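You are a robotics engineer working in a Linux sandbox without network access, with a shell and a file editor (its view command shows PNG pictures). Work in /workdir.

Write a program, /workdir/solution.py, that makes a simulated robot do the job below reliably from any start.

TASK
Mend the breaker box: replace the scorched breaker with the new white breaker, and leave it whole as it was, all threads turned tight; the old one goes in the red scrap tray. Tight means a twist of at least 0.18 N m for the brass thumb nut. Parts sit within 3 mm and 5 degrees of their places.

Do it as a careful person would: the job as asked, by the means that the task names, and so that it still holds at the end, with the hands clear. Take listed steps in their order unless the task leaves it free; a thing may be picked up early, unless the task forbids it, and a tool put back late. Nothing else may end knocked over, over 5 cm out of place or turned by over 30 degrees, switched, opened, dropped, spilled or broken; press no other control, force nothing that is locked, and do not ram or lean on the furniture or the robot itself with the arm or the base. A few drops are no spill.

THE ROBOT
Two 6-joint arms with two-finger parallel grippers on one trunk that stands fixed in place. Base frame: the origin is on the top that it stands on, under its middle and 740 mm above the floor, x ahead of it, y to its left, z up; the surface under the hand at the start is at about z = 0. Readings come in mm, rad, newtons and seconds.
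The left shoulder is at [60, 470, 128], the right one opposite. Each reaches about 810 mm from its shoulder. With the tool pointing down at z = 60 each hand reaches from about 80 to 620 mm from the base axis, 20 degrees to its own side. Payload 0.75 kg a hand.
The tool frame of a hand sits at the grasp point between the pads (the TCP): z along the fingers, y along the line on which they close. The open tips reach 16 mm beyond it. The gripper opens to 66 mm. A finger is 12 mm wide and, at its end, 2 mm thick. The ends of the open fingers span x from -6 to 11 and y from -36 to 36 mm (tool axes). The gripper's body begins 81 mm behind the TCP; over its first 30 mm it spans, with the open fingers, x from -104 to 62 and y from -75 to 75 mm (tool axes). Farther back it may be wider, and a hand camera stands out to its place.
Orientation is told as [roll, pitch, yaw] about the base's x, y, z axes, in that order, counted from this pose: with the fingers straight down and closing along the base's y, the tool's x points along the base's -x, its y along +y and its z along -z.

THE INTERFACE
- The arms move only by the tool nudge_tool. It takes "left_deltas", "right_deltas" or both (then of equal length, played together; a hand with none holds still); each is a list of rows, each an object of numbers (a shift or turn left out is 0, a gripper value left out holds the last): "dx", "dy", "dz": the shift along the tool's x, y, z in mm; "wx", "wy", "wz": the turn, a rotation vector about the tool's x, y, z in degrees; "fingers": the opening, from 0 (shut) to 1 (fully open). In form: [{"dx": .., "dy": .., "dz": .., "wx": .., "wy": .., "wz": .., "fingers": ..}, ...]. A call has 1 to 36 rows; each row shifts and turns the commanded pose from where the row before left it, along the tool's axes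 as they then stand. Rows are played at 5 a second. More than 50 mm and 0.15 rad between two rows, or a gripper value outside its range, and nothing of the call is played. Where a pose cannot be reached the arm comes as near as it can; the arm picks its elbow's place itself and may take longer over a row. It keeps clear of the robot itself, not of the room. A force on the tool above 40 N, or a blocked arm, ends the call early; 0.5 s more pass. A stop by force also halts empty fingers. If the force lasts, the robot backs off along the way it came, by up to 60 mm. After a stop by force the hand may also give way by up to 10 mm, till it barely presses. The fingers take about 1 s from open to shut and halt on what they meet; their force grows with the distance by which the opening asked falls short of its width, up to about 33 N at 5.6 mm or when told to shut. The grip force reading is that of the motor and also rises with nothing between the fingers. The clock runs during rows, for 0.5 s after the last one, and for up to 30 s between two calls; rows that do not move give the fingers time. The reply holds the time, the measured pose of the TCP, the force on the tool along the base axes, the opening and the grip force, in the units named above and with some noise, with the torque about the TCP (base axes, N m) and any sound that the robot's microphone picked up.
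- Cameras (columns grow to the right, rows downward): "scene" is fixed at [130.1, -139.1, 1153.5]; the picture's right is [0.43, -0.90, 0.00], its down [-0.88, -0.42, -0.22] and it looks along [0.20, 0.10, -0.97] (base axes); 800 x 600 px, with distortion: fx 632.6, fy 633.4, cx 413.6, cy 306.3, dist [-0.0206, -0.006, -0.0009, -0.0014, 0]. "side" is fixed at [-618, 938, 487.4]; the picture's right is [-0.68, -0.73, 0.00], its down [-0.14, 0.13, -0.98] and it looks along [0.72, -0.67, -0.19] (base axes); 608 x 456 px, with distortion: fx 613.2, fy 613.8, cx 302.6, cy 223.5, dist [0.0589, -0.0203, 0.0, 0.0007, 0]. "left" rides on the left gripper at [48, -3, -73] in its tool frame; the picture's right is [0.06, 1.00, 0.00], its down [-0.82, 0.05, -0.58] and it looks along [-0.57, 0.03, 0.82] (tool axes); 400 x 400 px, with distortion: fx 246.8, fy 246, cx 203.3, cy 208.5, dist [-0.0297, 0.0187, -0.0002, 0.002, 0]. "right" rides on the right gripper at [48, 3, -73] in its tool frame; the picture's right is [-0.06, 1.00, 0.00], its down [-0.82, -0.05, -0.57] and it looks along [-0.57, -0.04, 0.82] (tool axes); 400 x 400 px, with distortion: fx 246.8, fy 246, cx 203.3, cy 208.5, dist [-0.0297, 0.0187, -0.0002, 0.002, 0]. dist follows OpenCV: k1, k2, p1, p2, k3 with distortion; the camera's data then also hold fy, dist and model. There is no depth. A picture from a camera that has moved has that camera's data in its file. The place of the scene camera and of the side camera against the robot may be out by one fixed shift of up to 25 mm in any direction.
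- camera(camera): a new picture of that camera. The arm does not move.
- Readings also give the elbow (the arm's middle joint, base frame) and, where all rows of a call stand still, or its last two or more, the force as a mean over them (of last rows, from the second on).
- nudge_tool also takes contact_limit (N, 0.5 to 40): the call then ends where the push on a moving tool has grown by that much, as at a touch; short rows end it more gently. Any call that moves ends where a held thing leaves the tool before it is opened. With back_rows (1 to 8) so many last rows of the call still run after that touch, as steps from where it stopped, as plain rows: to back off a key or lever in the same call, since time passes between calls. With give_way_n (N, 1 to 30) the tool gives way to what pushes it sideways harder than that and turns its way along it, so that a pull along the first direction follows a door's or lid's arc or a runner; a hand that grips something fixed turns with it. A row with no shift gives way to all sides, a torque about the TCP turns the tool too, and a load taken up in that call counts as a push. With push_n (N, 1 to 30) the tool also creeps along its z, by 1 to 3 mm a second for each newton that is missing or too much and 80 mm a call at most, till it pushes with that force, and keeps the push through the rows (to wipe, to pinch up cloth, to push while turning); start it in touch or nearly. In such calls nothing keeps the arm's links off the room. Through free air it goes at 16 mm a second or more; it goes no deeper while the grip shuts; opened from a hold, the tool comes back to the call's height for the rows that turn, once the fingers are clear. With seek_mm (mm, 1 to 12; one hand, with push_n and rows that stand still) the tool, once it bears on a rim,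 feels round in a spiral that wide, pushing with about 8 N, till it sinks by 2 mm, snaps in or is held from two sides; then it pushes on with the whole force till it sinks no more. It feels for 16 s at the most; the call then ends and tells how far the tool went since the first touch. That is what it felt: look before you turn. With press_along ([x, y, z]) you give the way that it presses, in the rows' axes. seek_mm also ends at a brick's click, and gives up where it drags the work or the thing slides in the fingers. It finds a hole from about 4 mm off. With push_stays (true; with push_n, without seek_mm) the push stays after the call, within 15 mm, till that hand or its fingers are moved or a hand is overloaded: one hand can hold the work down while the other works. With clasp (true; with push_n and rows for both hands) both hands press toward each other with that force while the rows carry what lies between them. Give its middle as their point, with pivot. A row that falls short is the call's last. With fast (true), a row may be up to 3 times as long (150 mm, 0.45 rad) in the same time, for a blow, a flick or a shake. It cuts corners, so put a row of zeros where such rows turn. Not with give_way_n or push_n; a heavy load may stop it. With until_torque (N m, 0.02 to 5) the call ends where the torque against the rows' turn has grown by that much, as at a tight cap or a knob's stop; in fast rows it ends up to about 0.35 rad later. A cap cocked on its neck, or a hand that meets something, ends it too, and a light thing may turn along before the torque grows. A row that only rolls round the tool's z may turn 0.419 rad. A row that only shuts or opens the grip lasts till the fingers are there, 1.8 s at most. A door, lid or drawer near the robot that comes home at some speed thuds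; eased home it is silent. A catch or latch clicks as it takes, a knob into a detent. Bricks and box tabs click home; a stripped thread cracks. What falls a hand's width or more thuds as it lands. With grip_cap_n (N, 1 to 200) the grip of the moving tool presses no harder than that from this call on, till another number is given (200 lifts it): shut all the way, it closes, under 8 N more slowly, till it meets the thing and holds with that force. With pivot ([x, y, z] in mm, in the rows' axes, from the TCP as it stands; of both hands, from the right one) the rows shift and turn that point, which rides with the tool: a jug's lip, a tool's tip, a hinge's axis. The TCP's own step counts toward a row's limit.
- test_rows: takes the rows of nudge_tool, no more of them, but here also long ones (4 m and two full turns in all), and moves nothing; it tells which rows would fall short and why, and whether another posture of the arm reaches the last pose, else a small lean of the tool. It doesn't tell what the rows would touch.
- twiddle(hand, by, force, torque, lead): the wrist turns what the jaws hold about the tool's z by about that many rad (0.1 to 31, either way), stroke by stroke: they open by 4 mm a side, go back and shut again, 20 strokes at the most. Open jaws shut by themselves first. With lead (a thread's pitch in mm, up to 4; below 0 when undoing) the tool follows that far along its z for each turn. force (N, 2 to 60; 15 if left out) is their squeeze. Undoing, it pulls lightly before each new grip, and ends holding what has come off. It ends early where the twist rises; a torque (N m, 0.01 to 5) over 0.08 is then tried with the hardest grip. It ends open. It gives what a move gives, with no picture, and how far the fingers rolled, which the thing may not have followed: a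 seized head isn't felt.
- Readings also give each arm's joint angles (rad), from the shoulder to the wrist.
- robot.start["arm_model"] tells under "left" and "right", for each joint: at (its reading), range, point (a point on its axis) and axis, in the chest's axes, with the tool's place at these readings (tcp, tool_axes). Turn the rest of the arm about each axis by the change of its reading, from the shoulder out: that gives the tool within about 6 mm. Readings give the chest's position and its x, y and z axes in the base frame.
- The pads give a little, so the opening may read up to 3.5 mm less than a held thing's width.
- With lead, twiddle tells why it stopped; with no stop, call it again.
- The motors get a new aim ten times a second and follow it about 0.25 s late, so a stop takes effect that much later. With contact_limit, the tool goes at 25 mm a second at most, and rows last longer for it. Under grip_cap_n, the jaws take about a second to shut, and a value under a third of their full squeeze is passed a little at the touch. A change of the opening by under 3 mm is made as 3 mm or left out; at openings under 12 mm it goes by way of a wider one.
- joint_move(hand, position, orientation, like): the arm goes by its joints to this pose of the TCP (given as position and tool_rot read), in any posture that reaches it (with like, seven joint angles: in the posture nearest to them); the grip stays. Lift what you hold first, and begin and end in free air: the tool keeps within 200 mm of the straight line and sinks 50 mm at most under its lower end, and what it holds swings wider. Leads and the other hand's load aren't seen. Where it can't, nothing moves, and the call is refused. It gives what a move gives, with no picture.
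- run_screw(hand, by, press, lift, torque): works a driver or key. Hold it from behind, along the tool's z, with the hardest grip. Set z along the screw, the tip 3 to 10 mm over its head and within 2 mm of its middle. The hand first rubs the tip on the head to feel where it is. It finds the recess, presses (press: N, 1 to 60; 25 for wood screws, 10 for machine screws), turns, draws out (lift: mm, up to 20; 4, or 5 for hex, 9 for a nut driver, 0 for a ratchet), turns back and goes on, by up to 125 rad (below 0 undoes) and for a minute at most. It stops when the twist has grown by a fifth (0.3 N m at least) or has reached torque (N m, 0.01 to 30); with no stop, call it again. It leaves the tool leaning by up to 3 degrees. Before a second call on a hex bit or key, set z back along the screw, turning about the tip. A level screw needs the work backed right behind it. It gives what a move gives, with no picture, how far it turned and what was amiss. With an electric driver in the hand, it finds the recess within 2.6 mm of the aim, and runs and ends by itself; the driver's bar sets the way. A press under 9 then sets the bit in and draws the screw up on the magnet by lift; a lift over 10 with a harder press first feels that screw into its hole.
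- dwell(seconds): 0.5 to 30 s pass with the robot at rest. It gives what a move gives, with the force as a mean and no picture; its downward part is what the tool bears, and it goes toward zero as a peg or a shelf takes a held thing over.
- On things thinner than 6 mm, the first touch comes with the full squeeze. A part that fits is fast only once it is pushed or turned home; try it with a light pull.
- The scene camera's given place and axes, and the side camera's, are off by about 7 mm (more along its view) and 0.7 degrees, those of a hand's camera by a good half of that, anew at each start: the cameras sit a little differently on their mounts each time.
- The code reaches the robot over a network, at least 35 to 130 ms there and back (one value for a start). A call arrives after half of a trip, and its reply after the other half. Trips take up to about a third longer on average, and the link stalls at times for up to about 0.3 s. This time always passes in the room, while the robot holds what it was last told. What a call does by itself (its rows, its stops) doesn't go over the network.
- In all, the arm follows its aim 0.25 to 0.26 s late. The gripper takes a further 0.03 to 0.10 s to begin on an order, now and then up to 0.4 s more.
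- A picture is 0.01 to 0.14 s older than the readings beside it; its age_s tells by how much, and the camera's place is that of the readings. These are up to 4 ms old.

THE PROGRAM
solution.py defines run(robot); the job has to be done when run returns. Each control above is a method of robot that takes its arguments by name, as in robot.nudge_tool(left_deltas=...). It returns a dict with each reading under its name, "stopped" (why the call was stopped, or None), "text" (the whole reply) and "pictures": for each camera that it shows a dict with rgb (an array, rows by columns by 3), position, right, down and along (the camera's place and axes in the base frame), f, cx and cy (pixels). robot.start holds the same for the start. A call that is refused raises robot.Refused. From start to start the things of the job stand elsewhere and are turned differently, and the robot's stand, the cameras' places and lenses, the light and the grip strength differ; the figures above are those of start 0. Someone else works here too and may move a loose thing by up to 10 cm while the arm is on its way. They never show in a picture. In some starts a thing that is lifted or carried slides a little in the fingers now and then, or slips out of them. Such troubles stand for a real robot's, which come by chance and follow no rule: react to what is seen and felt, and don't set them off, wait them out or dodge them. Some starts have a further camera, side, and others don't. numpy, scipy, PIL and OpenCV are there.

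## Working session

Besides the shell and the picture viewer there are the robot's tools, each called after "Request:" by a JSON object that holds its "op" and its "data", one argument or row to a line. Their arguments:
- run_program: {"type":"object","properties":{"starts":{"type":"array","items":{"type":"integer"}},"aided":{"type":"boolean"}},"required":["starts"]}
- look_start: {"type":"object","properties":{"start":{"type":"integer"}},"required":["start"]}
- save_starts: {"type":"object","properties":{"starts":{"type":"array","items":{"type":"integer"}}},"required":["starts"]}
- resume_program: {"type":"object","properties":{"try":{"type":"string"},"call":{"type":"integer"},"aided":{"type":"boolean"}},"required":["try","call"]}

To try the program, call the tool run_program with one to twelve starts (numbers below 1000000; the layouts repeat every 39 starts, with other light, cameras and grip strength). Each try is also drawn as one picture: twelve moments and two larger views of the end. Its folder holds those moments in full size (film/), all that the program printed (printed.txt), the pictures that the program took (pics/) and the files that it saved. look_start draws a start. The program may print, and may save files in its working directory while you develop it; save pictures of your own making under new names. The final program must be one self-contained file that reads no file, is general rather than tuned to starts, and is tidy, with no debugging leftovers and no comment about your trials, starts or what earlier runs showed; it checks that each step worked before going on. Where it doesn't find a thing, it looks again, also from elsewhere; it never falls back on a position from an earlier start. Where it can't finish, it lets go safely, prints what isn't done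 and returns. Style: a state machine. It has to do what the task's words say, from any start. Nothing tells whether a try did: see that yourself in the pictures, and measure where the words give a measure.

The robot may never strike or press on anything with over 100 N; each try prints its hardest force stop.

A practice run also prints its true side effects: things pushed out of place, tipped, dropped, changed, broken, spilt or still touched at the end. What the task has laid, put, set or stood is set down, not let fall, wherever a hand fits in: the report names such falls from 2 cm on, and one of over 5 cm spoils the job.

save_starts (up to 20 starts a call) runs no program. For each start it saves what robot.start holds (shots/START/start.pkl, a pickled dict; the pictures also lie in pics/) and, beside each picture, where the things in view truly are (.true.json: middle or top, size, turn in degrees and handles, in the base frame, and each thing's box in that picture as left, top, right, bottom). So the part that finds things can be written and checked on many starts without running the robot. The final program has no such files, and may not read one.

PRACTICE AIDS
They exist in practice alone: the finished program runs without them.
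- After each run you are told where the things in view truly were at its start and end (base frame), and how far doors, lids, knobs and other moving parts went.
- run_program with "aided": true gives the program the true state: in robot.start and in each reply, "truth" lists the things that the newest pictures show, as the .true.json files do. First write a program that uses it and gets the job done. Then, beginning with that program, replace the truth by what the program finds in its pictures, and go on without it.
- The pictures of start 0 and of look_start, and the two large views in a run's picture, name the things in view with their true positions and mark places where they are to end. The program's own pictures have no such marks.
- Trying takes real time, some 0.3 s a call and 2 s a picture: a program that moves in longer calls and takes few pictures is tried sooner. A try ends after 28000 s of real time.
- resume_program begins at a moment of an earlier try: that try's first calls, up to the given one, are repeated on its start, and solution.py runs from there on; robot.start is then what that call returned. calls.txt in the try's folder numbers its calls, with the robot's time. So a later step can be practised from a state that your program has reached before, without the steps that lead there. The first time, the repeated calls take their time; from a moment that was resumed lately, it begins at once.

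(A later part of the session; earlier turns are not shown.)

```bash
cd /workdir; cat dev/vis.py
```

```text
# --------------------------------------------------------------------------
# Seeing: colours tell where a thing may be, its edges tell how it lies.
# --------------------------------------------------------------------------
TEAL, TABLE = (75, 110, 113), (186, 169, 145)          # the board and the table top


class Solid:
    """A rigid thing of blocks (x0, x1, y0, y1, z0, z1, colour) and upright drums (x, y, r, z0, z1, colour).

    If only some of its edges are sharp in a picture, sharp(x, y, z) tells their points.  Its creases may not show at all.
    The points on the wall of a wide drum have a bulge, their normal: they are edges only where the view grazes them.
    """

    def __init__(self, blocks=(), drums=(), sharp=None, creases=True):
        self.drums = list(drums)
        self.low = np.array([block[0:6:2] for block in blocks], float).reshape(-1, 3)
        self.high = np.array([block[1:6:2] for block in blocks], float).reshape(-1, 3)
        self.colours = np.array([piece[-1] for piece in (*blocks, *drums)], float)
        self.hulls, points, tangents = [], [], []
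        for low, high in zip(self.low, self.high):
            self.hulls.append(lattice(*zip(low, high)))
            for axis, length in enumerate(high - low):
                count = int(length / min(3.0, 1.0 + length / 12)) if length > 2.5 else 0
                for corner in ((0, 0), (0, 1), (1, 0), (1, 1)):
                    edge = np.tile(np.where(np.insert(corner, axis, 0), high, low), (count, 1))
                    edge[:, axis] += length * (np.arange(count) + 0.5) / max(count, 1)
                    points.append(edge)
                    tangents.append(np.tile(np.eye(3)[axis], (count, 1)))
        bulges = [np.zeros_like(edge) for edge in points]
        for x, y, radius, z0, z1, _ in drums:
            angle = np.linspace(0, 2 * math.pi, 48 if radius > 5.5 else 24 if radius > 2.7 else 12, endpoint=False)
            ring = np.c_[np.cos(angle), np.sin(angle), np.zeros(len(angle))]
            for z in (z0, z1, *np.linspace(z0, z1, 7)[1:-1])[:7 if radius > 5.5 else 2]:
                points.append((x, y, z) + radius * ring)
                tangents.append(np.cross((0, 0, 1), ring) if z in (z0, z1) else np.tile((0, 0, 1), (len(ring), 1)))
                bulges.append(ring * (z not in (z0, z1)))
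            self.hulls.append(np.vstack([(x, y, z) + radius * ring for z in (z0, z1)]))
        kept = [sharp is None or sharp(*point) for point in np.vstack(points)]
        self.points, self.tangents, self.bulges = (np.vstack(each)[kept] for each in (points, tangents, bulges))
        self.creases = np.full(len(self.points), creases)

    def cast(self, eye, rays):
        """For each ray: its parameter at the first hit (inf for none), and the colour and the normal there."""
        rays = np.where(np.abs(rays) < 1e-9, 1e-9, rays)
        one, other = (self.low - eye) / rays[:, None], (self.high - eye) / rays[:, None]
        enter, leave = np.minimum(one, other), np.maximum(one, other).min(2)
        normals, enter = [-np.eye(3)[enter.argmax(2)] * np.sign(rays)[:, None]], enter.max(2)
        hits = [np.where((enter < leave) & (enter > 0), enter, np.inf)]
        for x, y, radius, z0, z1, _ in self.drums:
            offset = eye[:2] - (x, y)
            a, b = (rays[:, :2] ** 2).sum(1), rays[:, :2] @ offset
            square = b * b - a * (offset @ offset - radius ** 2)
            root = np.sqrt(np.maximum(square, 0))
            one, other = (z0 - eye[2]) / rays[:, 2], (z1 - eye[2]) / rays[:, 2]
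            cap, wall = np.minimum(one, other), (-b - root) / a
            enter, leave = np.maximum(cap, wall), np.minimum(np.maximum(one, other), (-b + root) / a)
            hits.append(np.where((square > 0) & (enter < leave) & (enter > 0), enter, np.inf)[:, None])
            outward = np.c_[unit(offset + wall[:, None] * rays[:, :2]), np.zeros(len(rays))]
            normals.append(np.where((cap > wall)[:, None], -np.sign(rays) * (0, 0, 1), outward)[:, None])
        hits = np.hstack(hits)
        row, first = np.arange(len(rays)), hits.argmin(1)
        return hits[row, first], self.colours[first], np.hstack(normals)[row, first]


class Group:
    """Several (solid, pose) that act as one solid."""

    def __init__(self, placed):
        self.placed = list(placed)

    def points(self):
        return np.vstack([apply(T, solid.points) for solid, T in self.placed])

    def tangents(self):
        return np.vstack([solid.tangents @ T[:3, :3].T for solid, T in self.placed])

    def bulges(self):
        return np.vstack([solid.bulges @ T[:3, :3].T for solid, T in self.placed])

    def creases(self):
        return np.concatenate([solid.creases for solid, _ in self.placed])

    def hulls(self):
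        return [apply(T, hull) for solid, T in self.placed for hull in solid.hulls]

    def colours(self):
        return [colour for solid, _ in self.placed for colour in solid.colours]

    def cast(self, eye, rays):
        near, colour, normal = np.full(len(rays), np.inf), np.zeros((len(rays), 3)), np.zeros((len(rays), 3))
        for solid, T in self.placed:
            hit, paint, facing = solid.cast(apply(inv(T), eye), rays @ T[:3, :3])
            nearer = hit < near
            near[nearer], colour[nearer], normal[nearer] = hit[nearer], paint[nearer], facing[nearer] @ T[:3, :3].T
        return near, colour, normal


def chroma(rgb):
    rgb = np.asarray(rgb, np.float32) + 8
    return np.log(rgb[..., 0::2] / rgb[..., 1:2])


def tinted(tints, colour, slack=0.0):
    """Which of these chromas pass for a colour; strong colours vary more."""
    wanted = chroma(colour)
    return np.linalg.norm(tints - wanted, axis=-1) < 0.075 + 0.3 * np.linalg.norm(wanted, axis=-1) + slack


class View:
    """One picture with the pose of its camera; free marks the pixels that the hand does not hide."""

    def __init__(self, picture, camera=None):
        self.smooth = cv2.GaussianBlur(picture["rgb"].astype(np.float32), (0, 0), 0.6)
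        self.focal = np.array([picture["f"], picture.get("fy", picture["f"])])
        self.centre = np.array([picture["cx"], picture["cy"]])
        self.dist = np.array(picture.get("dist", np.zeros(5)), float)
        axes = Rotation.from_matrix(np.array([picture[k] for k in ("right", "down", "along")]).T).as_matrix()
        self.camera = pose(picture["position"], axes) if camera is None else camera
        self.free = np.zeros(self.smooth.shape[:2], np.uint8)
        self.free[4:-4, 4:-4] = 1

    @property
    def eye(self):
        return self.camera[:3, 3]

    def project(self, points):
        local = apply(inv(self.camera), points)
        x, y = np.clip(local[:, :2] / np.maximum(local[:, 2:], 1.0), -2, 2).T
        k1, k2, p1, p2 = self.dist[:4]
        square = x * x + y * y
        gain = 1 + k1 * square + k2 * square ** 2
        bent = np.c_[x * gain + 2 * p1 * x * y + p2 * (square + 2 * x * x),
                     y * gain + 2 * p2 * x * y + p1 * (square + 2 * y * y)]
        return np.where(local[:, 2:] > 5, bent * self.focal + self.centre, -1000.0)

    def rays(self, pixels):
        matrix = np.array([[self.focal[0], 0, self.centre[0]], [0, self.focal[1], self.centre[1]], [0, 0, 1]])
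        plane = cv2.undistortPoints(np.asarray(pixels, float).reshape(-1, 1, 2), matrix, self.dist).reshape(-1, 2)
        return np.c_[plane, np.ones(len(plane))] @ self.camera[:3, :3].T

    def pixels_per_mm(self, point):
        return self.focal[0] / np.linalg.norm(point - self.eye)

    def read(self, image, pixels):
        """The values of an image of the picture's size; 0 outside of it."""
        column, row = np.round(pixels).astype(int).T
        inside = (column >= 0) & (row >= 0) & (column < image.shape[1]) & (row < image.shape[0])
        return image[row * inside, column * inside] * inside

    def shadow(self, hulls, margin=0):
        """The pixels that these convex hulls cover, and a margin round them."""
        covered = np.zeros_like(self.free)
        for hull in hulls:
            pixels = self.project(hull)
            pixels = pixels[pixels[:, 0] > -1000]
            if len(pixels) > 2:
                cv2.fillConvexPoly(covered, cv2.convexHull(np.round(pixels).astype(np.int32)), 1)
        return cv2.dilate(covered, np.ones((2 * margin + 1,) * 2, np.uint8)) > 0

    def balanced(self):
        """Chroma and brightness without the camera's cast and exposure, going by the board and the table."""
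        tints, light = chroma(cv2.GaussianBlur(self.smooth, (0, 0), 0.8)), self.smooth.mean(2)
        usable = (self.free > 0) & (light > 40)
        counts = np.histogram2d(*tints[usable].T, bins=np.linspace(-0.81, 0.81, 82))[0]
        counts = np.sqrt(cv2.GaussianBlur(counts, (0, 0), 1.5))
        casts = lattice(range(-10, 11), range(-10, 11)).astype(int)
        score = sum(weight * counts[tuple((casts + np.round(chroma(colour) / 0.02).astype(int) + 40).T)]
                    for colour, weight in ((TEAL, 1.0), (TABLE, 0.7), ((200, 200, 200), 0.4)))
        tints = tints - 0.02 * casts[(score * (1 - (casts ** 2).sum(1) / 500)).argmax()]
        gains = np.concatenate([light[usable & tinted(tints, colour)] / np.mean(colour) for colour in (TEAL, TABLE)])
        return tints, light / (np.percentile(gains, 65) if len(gains) else 1.0)

    def shows(self, colour, slack=0.0):
        tints, light = self.balanced
        return tinted(tints, colour, slack) & (light > np.mean(colour) * (0.62 if np.ptp(colour) < 20 else 0.3))

    def paint(self, colours):
        """How these colours of a model look in the view."""
        return colours

    def colours_at(self, pixels):
        pixels = pixels.astype(np.float32)
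        return cv2.remap(self.smooth, pixels[..., 0], pixels[..., 1], cv2.INTER_LINEAR,
                         borderMode=cv2.BORDER_REPLICATE)

    def normals(self, points, tangents):
        pixels = self.project(points)
        along = unit(self.project(points + 0.1 * tangents) - pixels)
        return pixels, along[:, ::-1] * (1, -1)

    def steps(self, pixels, normals, reach):
        """Across the edges: offsets along the normals, and the step in colour, in chroma and the brightness there."""
        offsets = np.arange(-reach - 2, reach + 2.01, 0.5)
        line = pixels[:, None] + offsets[:, None] * normals[:, None]
        along = (normals[:, ::-1] * (1, -1))[:, None]
        profile = sum(self.colours_at(line + k * along) for k in (-1.2, 0, 1.2)) / 3
        tints = chroma(profile)
        return offsets[3:-3], profile[:, 4:-2] - profile[:, 2:-4], tints[:, 6:] - tints[:, :-6], profile[:, 3:-3].mean(2)


class KeyedView(View):
    """A view in two tones: one colour where that shows, and the table's elsewhere."""

    def __init__(self, view, colour):
        self.__dict__.update(view.__dict__, colour=colour)
        self.smooth = cv2.GaussianBlur(np.where(view.shows(colour)[..., None], colour, TABLE).astype(np.float32), (0, 0), 1)

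    def paint(self, colours):
        return np.where(tinted(chroma(colours), self.colour, 0.15)[..., None], self.colour, TABLE)


class Outline:
    """Those edge points of a solid that a view should show, with the colour step expected across each."""

    def __init__(self, view, solid, T, others=(), most=2500):
        scene = Group([(solid, T), *others])
        points, tangents = apply(T, solid.points), solid.tangents @ T[:3, :3].T
        grazed = np.abs((solid.bulges @ T[:3, :3].T * unit(points - view.eye)).sum(1)) < 0.12
        index = np.flatnonzero(view.read(view.free, view.project(points)) & grazed)
        index = index[::len(index) // most + 1]
        rays = points[index] - view.eye
        index = index[scene.cast(view.eye, rays)[0] > 1 - 0.25 / np.linalg.norm(rays, axis=1)]
        rays = points[index] - view.eye
        distance = np.linalg.norm(rays, axis=1)
        across = np.cross(tangents[index], unit(rays))
        clear = np.linalg.norm(across, axis=1) > 0.3
        across = unit(across) * 1.3 * distance[:, None] / view.focal[0]
        near, colour, normal = map(np.array, zip(*(scene.cast(view.eye, rays + k * across) for k in (-1, 1))))
        colour[np.isinf(near)], normal[np.isinf(near)] = TABLE, (0, 0, 1)
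        colour = view.paint(colour)
        step = colour[1] - colour[0]
        lit = np.diff(colour * (0.6 + 0.4 * np.maximum(normal[..., 2:], 0)), axis=0)[0]
        gap = np.ptp(np.minimum(near, 9), axis=0) * distance
        creased = ((normal[0] * normal[1]).sum(1) < 0.7) | (gap > 12)
        keep = clear & ((np.linalg.norm(step, axis=1) > 45) | (creased & solid.creases[index]))
        index = index[keep]
        self.points, self.tangents = solid.points[index], solid.tangents[index]
        pixels, normals = view.normals(points[index], tangents[index])
        side = np.sign(((view.project(points[index] + across[keep]) - pixels) * normals).sum(1))
        self.sure = ((np.linalg.norm(lit, axis=1) > 60) & ((step * lit).sum(1) >= 0))[keep]
        self.step = unit(lit[keep]) * (side * self.sure)[:, None]
        self.tint = np.diff(chroma(colour), axis=0)[0][keep] * side[:, None]

    def place(self, view, T):
        return view.normals(apply(T, self.points), self.tangents @ T[:3, :3].T)

    def edges(self, view, T, reach):
        """Up to three picture edges near each point: pixels, normals, their offsets and their worth."""
        pixels, normals = self.place(view, T)
        offsets, steps, tints, brightness = view.steps(pixels, normals, reach)
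        size = np.linalg.norm(steps, axis=2)
        agrees = (steps * self.step[:, None]).sum(2) / np.maximum(size, 1e-6)
        gain = np.where(self.sure[:, None], np.clip(0.6 + agrees, 0, 1), 0.8) / (brightness + 40)
        before, here, after = size[:, :-2], size[:, 1:-1], size[:, 2:]
        worth = np.clip((here * gain[:, 1:-1] - 0.02) / 0.08, 0, 1) * ((here >= before) & (here > after))
        contrast = (self.tint ** 2).sum(1, keepdims=True)
        tinged = (tints[:, 1:-1] * self.tint[:, None]).sum(2) / np.maximum(contrast, 0.01)
        worth *= np.where(contrast > 0.3, np.clip(5 * tinged - 0.5, 0, 1), 1.0)
        best = np.argsort(-worth * (1 + here / 1000) * (1 - 0.3 * np.abs(offsets[1:-1]) / reach), axis=1)[:, :3]
        place = offsets[1:-1] + 0.25 * (before - after) / np.minimum(before - 2 * here + after, -1e-6)
        return pixels, normals, np.take_along_axis(place, best, 1), np.take_along_axis(worth, best, 1)


Fit = collections.namedtuple("Fit", "pose share count")   # count edge points were found, this share of those expected
PROBES = np.diag(spread(0.01, 0.005))


def merit(found):
    return found.share * found.count / (found.count + 25)


def fit(view, solid, T, doubt, others=(), pivot=None, reaches=(8, 5, 3, 2)):
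    """Refine the pose T of a solid, which is right within doubt: a twist about the pivot, or about itself."""
    pivot = T if pivot is None else pivot
    carried, twist = inv(pivot) @ T, np.zeros(6)
    for reach in reaches:
        outline = Outline(view, solid, T, others)
        if len(outline.points) < 10:
            return Fit(T, 0.0, 0)
        pixels, normals, offsets, worth = outline.edges(view, T, reach)

        def moved(v):
            return ((view.project(apply(pivot @ from_twist(v) @ carried, outline.points)) - pixels) * normals).sum(1)

        slope = np.stack([(moved(twist + probe) - moved(twist)) / probe.sum() for probe in PROBES], 1)
        for width in np.geomspace(0.6 * reach, max(0.2 * reach, 0.6), 5):
            misses = offsets - moved(twist)[:, None]
            weights = worth / (1 + (misses / width) ** 2) ** 2
            row, choice = np.arange(len(misses)), weights.argmax(1)
            miss, weight = misses[row, choice], weights[row, choice] / (1.5 * width) ** 2
            normal = slope.T @ (slope * weight[:, None]) + np.diag(doubt ** -2.0)
            twist = twist + np.linalg.solve(normal, slope.T @ (weight * miss) - twist / doubt ** 2)
        T = pivot @ from_twist(twist) @ carried
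    found = (np.abs(miss) < 0.9) & (worth[row, choice] > 0.1)
    return Fit(T, found.mean(), int(found.sum()))


def search(view, solid, guesses, reach, others, slack):
    """Slide guessed poses, turned wrong by up to slack degrees, over the picture by up to reach mm.

    Gives (score, pose, middle of its outline, shift in pixels) for each, the best first.
    """
    points = apply(guesses[0], solid.points)
    scale = view.pixels_per_mm(points.mean(0))
    coarse = np.clip(scale * np.linalg.norm(points.std(0)) * math.radians(slack) / 1.6, 1.0, 5.0)
    small = cv2.resize(cv2.GaussianBlur(view.smooth, (0, 0), coarse), None, fx=1 / coarse, fy=1 / coarse)
    free = cv2.resize(view.free.astype(np.float32), small.shape[1::-1], interpolation=cv2.INTER_AREA) > 0.99
    gain = (free / (small.mean(2) + 40))[..., None].astype(np.float32)
    span = int(min(reach * scale, 130) / coarse) + 1
    slopes = [np.pad(cv2.Sobel(small, cv2.CV_32F, *order) * gain / 8, ((span + 1,) * 2, (span + 1,) * 2, (0, 0)))
              for order in ((1, 0), (0, 1))]
    results = []
    for T in guesses:
        outline = Outline(view, solid, T, others, most=600)
        if len(outline.points) < 10:
            continue
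        pixels, normals = outline.place(view, T)
        score = np.zeros((2 * span + 1,) * 2, np.float32)
        for pixel, normal, sure, wanted in zip(pixels, normals.astype(np.float32), outline.sure, outline.step):
            column, row = np.round((pixel + 0.5) / coarse + 0.5).astype(int)
            window = np.s_[row:row + 2 * span + 1, column:column + 2 * span + 1]
            step = normal[0] * slopes[0][window] + normal[1] * slopes[1][window]
            score += np.clip(step @ wanted.astype(np.float32), -0.02, 0.05) if sure else 0.5 * np.minimum(np.abs(step).max(2), 0.05)
        shift = (np.array(np.unravel_index(score.argmax(), score.shape))[::-1] - span) * coarse
        results.append((score.max() / (len(pixels) + 20), T, apply(T, outline.points).mean(0), shift))
    return sorted(results, key=lambda result: -result[0])


def align(view, solid, guesses, doubt, reach, others=(), pivot=None, slack=3.0, keep=2):
    """The best fit that begins from any of the guesses, each slid to where it matches the picture."""
    best = Fit(guesses[0], 0.0, 0)
    for _, T, middle, shift in search(view, solid, guesses, reach, others, slack)[:keep]:
        about = T if pivot is None else pivot
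        local, twist = apply(inv(about), [middle]), np.zeros(6)
        wanted = view.project([middle])[0] + shift
        for _ in range(3):
            at = np.array([view.project(apply(about @ from_twist(twist + v), local))[0] for v in (np.zeros(6), *PROBES)])
            slope = ((at[1:] - at[0]) / PROBES.sum(1)[:, None]).T * doubt
            twist = twist + doubt * np.linalg.lstsq(slope, wanted - at[0], rcond=None)[0]
        T = about @ from_twist(twist) @ inv(about) @ T
        found = fit(view, solid, T, doubt, others, pivot, (12, 8, 5, 3, 2))
        best = max(best, fit(view, solid, found.pose, doubt, others, pivot, (4, 2)), key=merit)
    return best


def track(view, solid, T, doubt, reach, others=(), pivot=None, turns=((0, 0, 0),), drops=(0,), enough=0.7):
    """Fit a solid near T; if too small a share of it fits, also try it turned, dropped and slid by up to reach mm."""
    near = fit(view, solid, T, doubt, others, pivot)
    if near.share > enough:
        return near
    about = T if pivot is None else pivot
    guesses = [raised(about @ turned(*each) @ inv(about) @ T, -drop) for each in turns for drop in drops]
    far = align(view, solid, guesses, doubt, reach, others, pivot, keep=1 + len(drops))
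    return far if merit(far) > merit(near) + 0.06 else near


def track_lean(view, solid, T, doubt, reach, others, pivot, leans=(), drops=(0,)):
    """Fit a slim thing of one colour; its edges look much alike at other leans about the pivot's y, so these must fit far better."""
    keyed, fits = KeyedView(view, solid.colours[0]), []
    for lean in (0, *leans):
        guesses = [raised(pivot @ turned(y=lean) @ inv(pivot) @ T, -drop) for drop in drops]
        rough = align(keyed, solid, guesses, doubt, reach, others, pivot).pose
        fits.append(fit(view, solid, rough, doubt, others, rough @ inv(T) @ pivot, (3, 2)))
    best = max(fits, key=lambda found: found.share * (found.count > 30))
    return best if best.share > fits[0].share + 0.14 else fits[0]
```

```bash
cd /workdir; cat dev/hand.py
```

```text
# --------------------------------------------------------------------------
# Moving: a hand with soft joints whose readings are corrected by its camera.
# --------------------------------------------------------------------------
FULL_OPENING = 66.0
FINGER_EDGES = (((8.4, 1.9, 15.9), (13.4, 12.7, -8.8), 14),      # outline of one finger; y from its pad
                ((8.4, -0.1, 15.9), (-1.4, -0.1, 15.9), 6),
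                ((-1.4, -0.1, 15.9), (-22.1, 5.7, -40.8), 22))
FINGER_HULL = np.array([(9.6, -1, 17), (-3, -1, 17), (-28, 6, -50), (-28, 60, -50), (19, 60, -50), (19, 28, -32)])
HAND_BODY = lattice(np.linspace(-104, 62, 12), np.linspace(-75, 75, 11), (-74, -111))    # with a margin
MOUNTS = {"left": pose((48, -3, -73), turn((-0.4902, -0.4611, 1.4598))),
          "right": pose((48, 3, -73), turn((-0.4691, -0.4983, 1.5745)))}
JOINTS = [0, 1, 3, 4, 5, 6]
JOINT_PLAY = np.radians([0.15, 0.8, 0.55, 0.14, 0.3, 0.2])       # how far a joint trails its aim, at first guess
JOINT_JERK = np.radians([0.05, 0.14, 0.12, 0.07, 0.12, 0.14])    # scatter of a step that goes on the same way
JOINT_STILL = np.radians([0.015, 0.03, 0.03, 0.05, 0.04, 0.08])  # smaller steps are left out
JOINT_PACE = np.array([0.06, 0.06, 0.08, 0.12, 0.12, 0.13])      # rad a row through free air
ELBOW_ROOM = 30.0                                                # how far an elbow may stand out beyond its shoulder
CRUISE = 106.0                                                   # nothing on the table is this tall
SLIDE = 15.0                                                     # how far a load may slide down in the fingers
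BLOCKED = 27.0                                                   # N, more than the joints' friction makes
STILL = {"dx": 0.0}


class Trouble(Exception):
    """A step did not work."""


def hand_points(opening):
    """Points on the fingers and the body of a hand, in its tool frame."""
    tip, root = lattice((-3, 3, 9), (0, 3), (16,)), lattice((-40, -8, 25), (0, 42), (-80,))
    finger = np.linspace(tip, root, 25).reshape(-1, 3) + (0, opening / 2, 0)
    return np.vstack([finger, finger * (1, -1, 1), HAND_BODY])


class Kinematics:
    def __init__(self, start, side):
        model, chest = start["arm_model"][side], pose(start["chest position"], np.array(start["chest axes"]).T)
        self.at, self.range = np.array(model["at"])[JOINTS], np.array(model["range"])[JOINTS]
        self.points = apply(chest, model["point"])[JOINTS]
        self.axes = unit(np.array(model["axis"])[JOINTS] @ chest[:3, :3].T)
        self.tool = chest @ pose(model["tcp"], Rotation.from_matrix(np.array(model["tool_axes"]).T).as_matrix())
        self.shoulder = self.points[1]
        self.mirror = np.sign(self.axes[0, 2])                   # the sense of the first and the last joint

    def forward(self, angles):
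        """The tool's pose, its slope by each joint, and the elbow's place."""
        T, axes, points = np.eye(4), [], []
        for axis, point, spin in zip(self.axes, self.points, turn(self.axes * (angles - self.at)[:, None])):
            axes.append(T[:3, :3] @ axis)
            points.append(apply(T, point))
            T = T @ pose(point - spin @ point, spin)
        T = T @ self.tool
        return T, np.hstack([np.cross(axes, T[:3, 3] - np.array(points)), axes]).T, points[2]

    def inverse(self, goal, angles):
        """Joint angles near the given ones for a tool pose, or None."""
        for _ in range(40):
            T, slope, _ = self.forward(angles)
            miss = np.r_[goal[:3, 3] - T[:3, 3], turn_vector(goal[:3, :3] @ T[:3, :3].T)]
            if np.abs(miss / spread(0.01, 0.002)).max() < 1:
                return angles
            step = np.linalg.lstsq(slope, miss, rcond=None)[0]
            angles = angles + step * min(1.0, 0.35 / np.abs(step).max())
        return None

    def allows(self, angles, margin=0.09, elbow_room=ELBOW_ROOM):
        return (angles is not None and (np.minimum(angles - self.range[:, 0], self.range[:, 1] - angles) > margin).all()
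                and abs(self.forward(angles)[2][1]) < abs(self.shoulder[1]) + elbow_room)


class Hand:
    def __init__(self, robot, side):
        self.robot, self.side = robot, side
        self.arm = Kinematics(robot.start, side)
        self.mount = MOUNTS[side]
        self.shift, self.tilt = np.zeros(3), np.eye(3)       # true pose against the read one
        self.width_offset = 0.0
        self.play = JOINT_PLAY.copy()                        # by this much a moving joint trails its aim
        self.lag_doubt = np.array([np.diag([play, 0.3 * play]) ** 2 for play in JOINT_PLAY])    # of each aim and play
        self.going = np.zeros(6)                             # the way each joint went last; 0 amid its play
        self.load, self.grip, self.grasp = None, None, None  # the part held, how, and its pose in the tool frame
        self.share = 0.0                                     # of that part's edges, the most that a picture has shown
        self.jolted, self.knocked = False, False             # whether it may have turned since, a little or a lot
        self.pops, self.snaps = 0, 0                         # catches heard to open and to shut
        self.read(robot.start)
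        self.aim = self.angles.copy()

    def read(self, reply):
        self.reply = reply
        axes = Rotation.from_euler("xyz", reply[self.side + "_tool_rot"]).as_matrix() @ TOOL_DOWN
        self.reading = pose(reply[self.side + "_position"], axes)
        rounded = np.array(reply[self.side + "_joint angles"])[JOINTS]
        exact = self.arm.inverse(self.reading, rounded)
        self.angles = rounded if exact is None else exact
        self.width = reply[self.side + "_grip_width"] + self.width_offset
        self.force = np.array(reply[self.side + "_contact_force"])
        self.twist = reply[self.side + "_wrist_torque"][2]

    @property
    def pose(self):
        return self.as_true(self.reading)

    @property
    def wrist(self):
        """The roll of the wrist in degrees, clockwise as seen from above."""
        return self.arm.mirror * math.degrees(self.angles[5])

    @property
    def carried(self):
        return [] if self.load is None else [(self.load.solid, self.pose @ self.grasp)]

    def holds(self):
        return abs(self.width + 1.5 - self.grip.width) < 4

    def slip(self):
        """The twist about the pads by which the load lies otherwise than its grip was planned."""
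        return to_twist(pose(-PADS) @ self.grasp @ self.grip.pose @ pose(PADS))

    def squared_grasp(self):
        """The grasp as the pads force it to be: its slide along them and its turn about their axis are all that is kept."""
        return pose(PADS) @ from_twist(self.slip() * (1, 0, 1, 0, 1, 0)) @ pose(-PADS) @ inv(self.grip.pose)

    def as_true(self, T):
        return pose(T[:3, 3] + self.shift, self.tilt @ T[:3, :3])

    def as_read(self, T):
        return pose(T[:3, 3] - self.shift, self.tilt.T @ T[:3, :3])

    def correct(self, true_pose):
        self.shift = true_pose[:3, 3] - self.reading[:3, 3]
        self.tilt = turn(turn_vector(true_pose[:3, :3] @ self.reading[:3, :3].T))

    # ---- planning ----

    def distance(self, point):
        return np.linalg.norm((point - self.arm.shoulder)[:2])

    def posture(self, goal, near=None):
        """The joint angles with the elbow up that give a true pose, or None."""
        goal = self.as_read(goal)
        if near is None:
            heading = math.atan2(*(goal[:3, 3] - self.arm.shoulder)[1::-1])
            roll = math.radians(wrap(math.degrees(heading) - hand_yaw(goal)))
            near = np.array([self.arm.mirror * heading, 0.3, 1.5, 0.0, 1.35, self.arm.mirror * roll])
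        angles = self.arm.inverse(goal, near)
        return angles if self.arm.allows(angles) else None

    def reach(self, goal, near=None, most=30):
        """The goal with the fingers leant, from or toward the shoulder, as little as the arm asks, and its posture."""
        axis = np.cross(unit((goal[:3, 3] - self.arm.shoulder) * (1, 1, 0)), (0, 0, 1))
        for lean in np.radians(sorted(range(-most, most + 1, 2), key=abs)):
            leant = swung(goal, goal[:3, 3], lean * axis)
            angles = self.posture(leant, near)
            if angles is not None and angles[2] > 0.4:
                return leant, angles
        raise Trouble("the %s hand cannot reach %s" % (self.side, goal[:3, 3].round()))

    def reaches(self, goal, most=0):
        try:
            return self.reach(goal, most=most) is not None
        except Trouble:
            return False

    def way_to(self, goal, step, angle_step=5.5):
        """Joint angles along the straight way to a true pose, turning round the side that the wrist allows."""
        goal, start = self.as_read(goal), self.reading
        spin = turn_vector(goal[:3, :3] @ start[:3, :3].T)
        line = goal[:3, 3] - start[:3, 3]
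        size = np.linalg.norm(spin)
        for spin in (spin, spin * (1 - 2 * math.pi / size)) if size > 0.5 else (spin,):
            count = max(1, math.ceil(np.linalg.norm(line) / step), math.ceil(np.degrees(np.linalg.norm(spin)) / angle_step))
            way = [self.angles]
            for part in np.arange(1, count + 1) / count:
                way.append(self.arm.inverse(pose(start[:3, 3] + part * line, turn(part * spin) @ start[:3, :3]), way[-1]))
                if not self.arm.allows(way[-1], 0.03, ELBOW_ROOM + 15):
                    break
            else:
                return way[1:]
        return None

    # ---- moving ----

    def call(self, rows, **options):
        """Play rows; returns why they stopped early, or None."""
        self.read(self.robot.nudge_tool(**{self.side + "_deltas": rows}, **options))
        heard = self.reply.get("heard") or ""
        self.pops, self.snaps = self.pops + heard.count("pop"), self.snaps + heard.count("snap")
        stop = self.reply["stopped"] or next((key for key in self.reply if "out of reach" in key), None)
        if stop:
            self.aim, self.going = self.angles.copy(), np.zeros(6)
        return stop

    def rows_to(self, aim):
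        def rows_for(change):
            twist = to_twist(change)
            if np.linalg.norm(twist[:3]) > 48 or np.linalg.norm(twist[3:]) > 0.145:
                half = from_twist(twist / 2)
                return rows_for(half) + rows_for(inv(half) @ change)
            return [dict(zip(("dx", "dy", "dz", "wx", "wy", "wz"), np.r_[twist[:3], np.degrees(twist[3:])].tolist()))]

        before, self.aim = self.aim, aim
        return rows_for(inv(self.arm.forward(before)[0]) @ self.arm.forward(aim)[0])

    def follow(self, way, rest=0, free=True, **options):
        """Pass through joint angles, each joint's aim leading by its play."""
        if way is None:
            raise Trouble("the %s hand cannot reach its goal" % self.side)
        before, at, going, rows = self.angles, self.angles, np.zeros(6), []
        for angles in way:
            moving = np.abs(angles - at) > JOINT_STILL
            going, at = np.where(moving, np.sign(angles - at), going), np.where(moving, angles, at)
            rows += self.rows_to(np.where(moving, angles + going * self.play, self.aim))
        self.going = np.where(going == 0, self.going, going)
        rows += [STILL] * rest
        for first in range(0, len(rows), 36):
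            stop = self.call(rows[first:first + 36], **options)
            if stop:
                raise Trouble("the %s hand was stopped: %s" % (self.side, stop))
        if free:
            self.learn_play(going, self.angles - before)

    def learn_play(self, going, gone):
        """A Kalman step on the aim, which is never read, and the play of each joint that was told to go."""
        self.lag_doubt[:, 0, 0] += ((0.1 + 2.5 * np.abs(gone).max()) * JOINT_PLAY) ** 2
        self.lag_doubt[:, 1, 1] += (0.04 * JOINT_PLAY) ** 2
        for j in np.flatnonzero(going):
            way, doubt = going[j], self.lag_doubt[j]
            surprise = self.aim[j] - self.angles[j] - way * self.play[j]
            if -0.003 < gone[j] * way < JOINT_STILL[j]:
                surprise = way * max(way * surprise + JOINT_JERK[j], 0.0)
            linked = doubt @ (1, way)
            gain = linked / (linked @ (1, way) + JOINT_JERK[j] ** 2)
            self.aim[j] -= gain[0] * surprise
            self.play[j] = np.clip(self.play[j] + gain[1] * surprise, 0.4 * JOINT_PLAY[j], 1.8 * JOINT_PLAY[j])
            doubt -= np.outer(gain, linked)

    def move(self, goal, step=30.0, **options):
        """Go straight to a true pose."""
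        self.follow(self.way_to(goal, step), **options)

    def travel(self, goal, **options):
        """Rise, and go over all things on the table to a goal or to above it, all joints turning evenly."""
        points = hand_points(self.width)
        if self.load is not None:
            points = np.vstack([points, apply(self.grasp, self.load.shell) + (0, 0, SLIDE)])

        def lack(T):
            return max(0.0, CRUISE - apply(T, points)[:, 2].min())

        for tries in itertools.count():
            if lack(self.pose) < 5:
                break
            if tries > 3:
                raise Trouble("the %s hand does not rise" % self.side)
            heights = np.arange(lack(self.pose) + 2, 0, -20)[::-1]
            self.follow([self.reach(raised(self.pose, height), self.angles)[1] for height in heights])
        way, end = [], self.reach(raised(goal, lack(goal)))[1]
        for angles in np.linspace(self.angles, end, math.ceil(np.abs((end - self.angles) / JOINT_PACE).max()) + 2)[1:]:
            T = self.as_true(self.arm.forward(angles)[0])
            way.append(self.reach(raised(T, lack(T)), angles)[1] if lack(T) > 2 else angles)
        self.follow(way, **options)

    def miss(self, goal, point=(0, 0, 0)):
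        """The twist that would bring a point of the tool to where the goal has it."""
        now = self.pose
        return np.r_[apply(goal, point) - apply(now, point), turn_vector(goal[:3, :3] @ now[:3, :3].T)]

    def adjust(self, goal, limits, point=(0, 0, 0), **options):
        """One small move toward a goal, by those joints that bring more than they scatter."""
        slope = self.arm.forward(self.angles)[1]
        slope[:3] += np.cross(slope[3:].T, self.pose[:3, :3] @ point).T
        slope, miss = slope / limits[:, None], self.miss(goal, point) / limits

        def plan(used):
            step = np.linalg.lstsq(slope * used, miss, rcond=1e-7)[0] * used
            scatter = np.where(step * self.going > 0, JOINT_JERK, JOINT_JERK + 0.15 * JOINT_PLAY) * used
            return ((miss - slope @ step) ** 2).sum() + ((slope * scatter) ** 2).sum(), step

        step = min(map(plan, np.array(list(itertools.product((0, 1), repeat=6)))[1:]), key=lambda each: each[0])[1]
        self.follow([self.angles + step * min(1.0, 0.12 / np.abs(step).max())], **options)

    def settle(self, goal, across=1.0, height=2.0, angle=0.8, point=(0, 0, 0)):
        """Adjust until the hand is within these limits of the goal; they widen if that takes long."""
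        limits = spread((across, across, height), angle)
        for tries in range(16):
            miss = self.miss(goal, point) / limits
            if max(np.hypot(*miss[:2]), abs(miss[2]), np.linalg.norm(miss[3:])) <= 1 + 0.012 * tries ** 2:
                return
            if np.linalg.norm(self.force) > BLOCKED:
                break
            self.adjust(goal, limits, point)
        raise Trouble("the %s hand does not get to its goal" % self.side)

    def push(self, force, way=(0, 0, -1), rows=8, **options):
        """Creep along a way in the base frame till the hand pushes so hard; the aim then leads by 7 mm and 1 more a newton."""
        if not self.call([STILL] * rows, push_n=force, press_along=(way @ self.pose[:3, :3]).tolist(), **options):
            aim = self.arm.forward(self.aim)[0]
            crept = np.multiply(way, 7 + force - (aim - self.reading)[:3, 3] @ way)
            self.aim, self.going = self.arm.inverse(pose(crept) @ aim, self.aim), np.zeros(6)
            self.lag_doubt[:, 0, 0] += (0.5 * JOINT_PLAY) ** 2

    def fingers_row(self, opening):
        return {"fingers": opening / FULL_OPENING}

    def roll_rows(self, degrees, step=23.5):
        """Rows that turn the wrist alone; above 0 is clockwise as seen from above."""
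        count = max(1, math.ceil(abs(degrees) / step))
        self.aim[5] += self.arm.mirror * math.radians(degrees)
        self.going[5] = self.arm.mirror * np.sign(degrees)
        return [{"wz": degrees / count}] * count

    def relax_rows(self):
        """Rows that take the strain off the joints, so that a jolt moves none of them."""
        self.going = np.zeros(6)
        return self.rows_to(self.angles.copy())

    def open(self, opening):
        self.load = None
        self.call([self.fingers_row(min(opening, FULL_OPENING)), STILL])

    def shut(self, force):
        self.call(self.relax_rows() + [self.fingers_row(0), STILL], grip_cap_n=force)

    # ---- its camera ----

    def look(self):
        view = View(self.robot.camera(camera=self.side)["pictures"][self.side], self.pose @ self.mount)
        finger = FINGER_HULL + (0, self.width / 2, 0)
        view.free[view.shadow([apply(self.pose, finger * (1, side, 1)) for side in (-1, 1)])] = 0
        return view

    def find_camera(self):
        """Fit the camera's place on the hand to the outline of the fingers at three openings; tells whether it fits."""
        shots = []
        for opening in (18.0, 42.0, FULL_OPENING):
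            self.open(opening)
            self.call([STILL])
            shots.append((View(self.robot.camera(camera=self.side)["pictures"][self.side]), self.width - self.width_offset))
        parts = [np.linspace(0.15, 0.9, count)[:, None] for *_, count in FINGER_EDGES]
        line = np.vstack([np.add(a, part * np.subtract(b, a)) for (a, b, _), part in zip(FINGER_EDGES, parts)])
        along = np.vstack([np.tile(unit(np.subtract(b, a)), (count, 1)) for a, b, count in FINGER_EDGES])

        def both(points, width=0.0):
            return np.vstack([(points + (0, width / 2, 0)) * (1, side, 1) for side in (-1, 1)])

        def outline(view, width, v):
            view.camera = pose(v[:3] + MOUNTS[self.side][:3, 3], turn(v[3:6]) @ MOUNTS[self.side][:3, :3])
            pixels, normals = view.normals(both(line, width + v[6]), both(along))
            inside = view.project(both(np.tile((-3.0, 10.0, -10.0), (len(line), 1)), width))
            return pixels, normals * np.sign(((pixels - inside) * normals).sum(1, keepdims=True))

        def misses(v):
            return np.concatenate([((outline(*shot, v)[0] - found) * normals).sum(1)
                                   for shot, (found, normals) in zip(shots, edges)])

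        doubt, v = np.r_[spread(4.0, 0.25), 0.4], np.zeros(7)
        grid = np.stack(np.meshgrid(*[np.arange(-15, 15.1, 1.5)] * 3), -1).reshape(-1, 1, 3)
        score = 0.0
        for view, width in shots:
            normals = outline(view, width, v)[1]
            pixels = view.project((both(line, width) - grid).reshape(-1, 3)).reshape(len(grid), -1, 2)
            rise = view.colours_at(pixels + 4 * normals).max(2) - view.colours_at(pixels - 4 * normals).max(2)
            score = score + np.clip(rise, -20, 60).sum(1)
        v[:3] = grid[score.argmax(), 0]
        for reach in (7, 4, 2):
            edges = []
            for view, width in shots:
                pixels, normals = outline(view, width, v)
                offsets, steps = view.steps(pixels, normals, reach)[:2]
                rise = np.maximum(steps.mean(2), 0)
                weight = rise ** 4 * (np.abs(offsets - offsets[rise.argmax(1), None]) < 2.1) + 1e-9
                edges.append((pixels + normals * ((weight @ offsets) / weight.sum(1))[:, None], normals))
            v = least_squares(lambda v: np.r_[np.arcsinh(misses(v) / 0.4), 0.5 * v / doubt], v, x_scale=doubt).x
        if (np.abs(misses(v)) < 0.7).mean() < 0.7:
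            return False
        outline(*shots[0], v)
        self.mount, self.width_offset = shots[0][0].camera, v[6]
        return True
```

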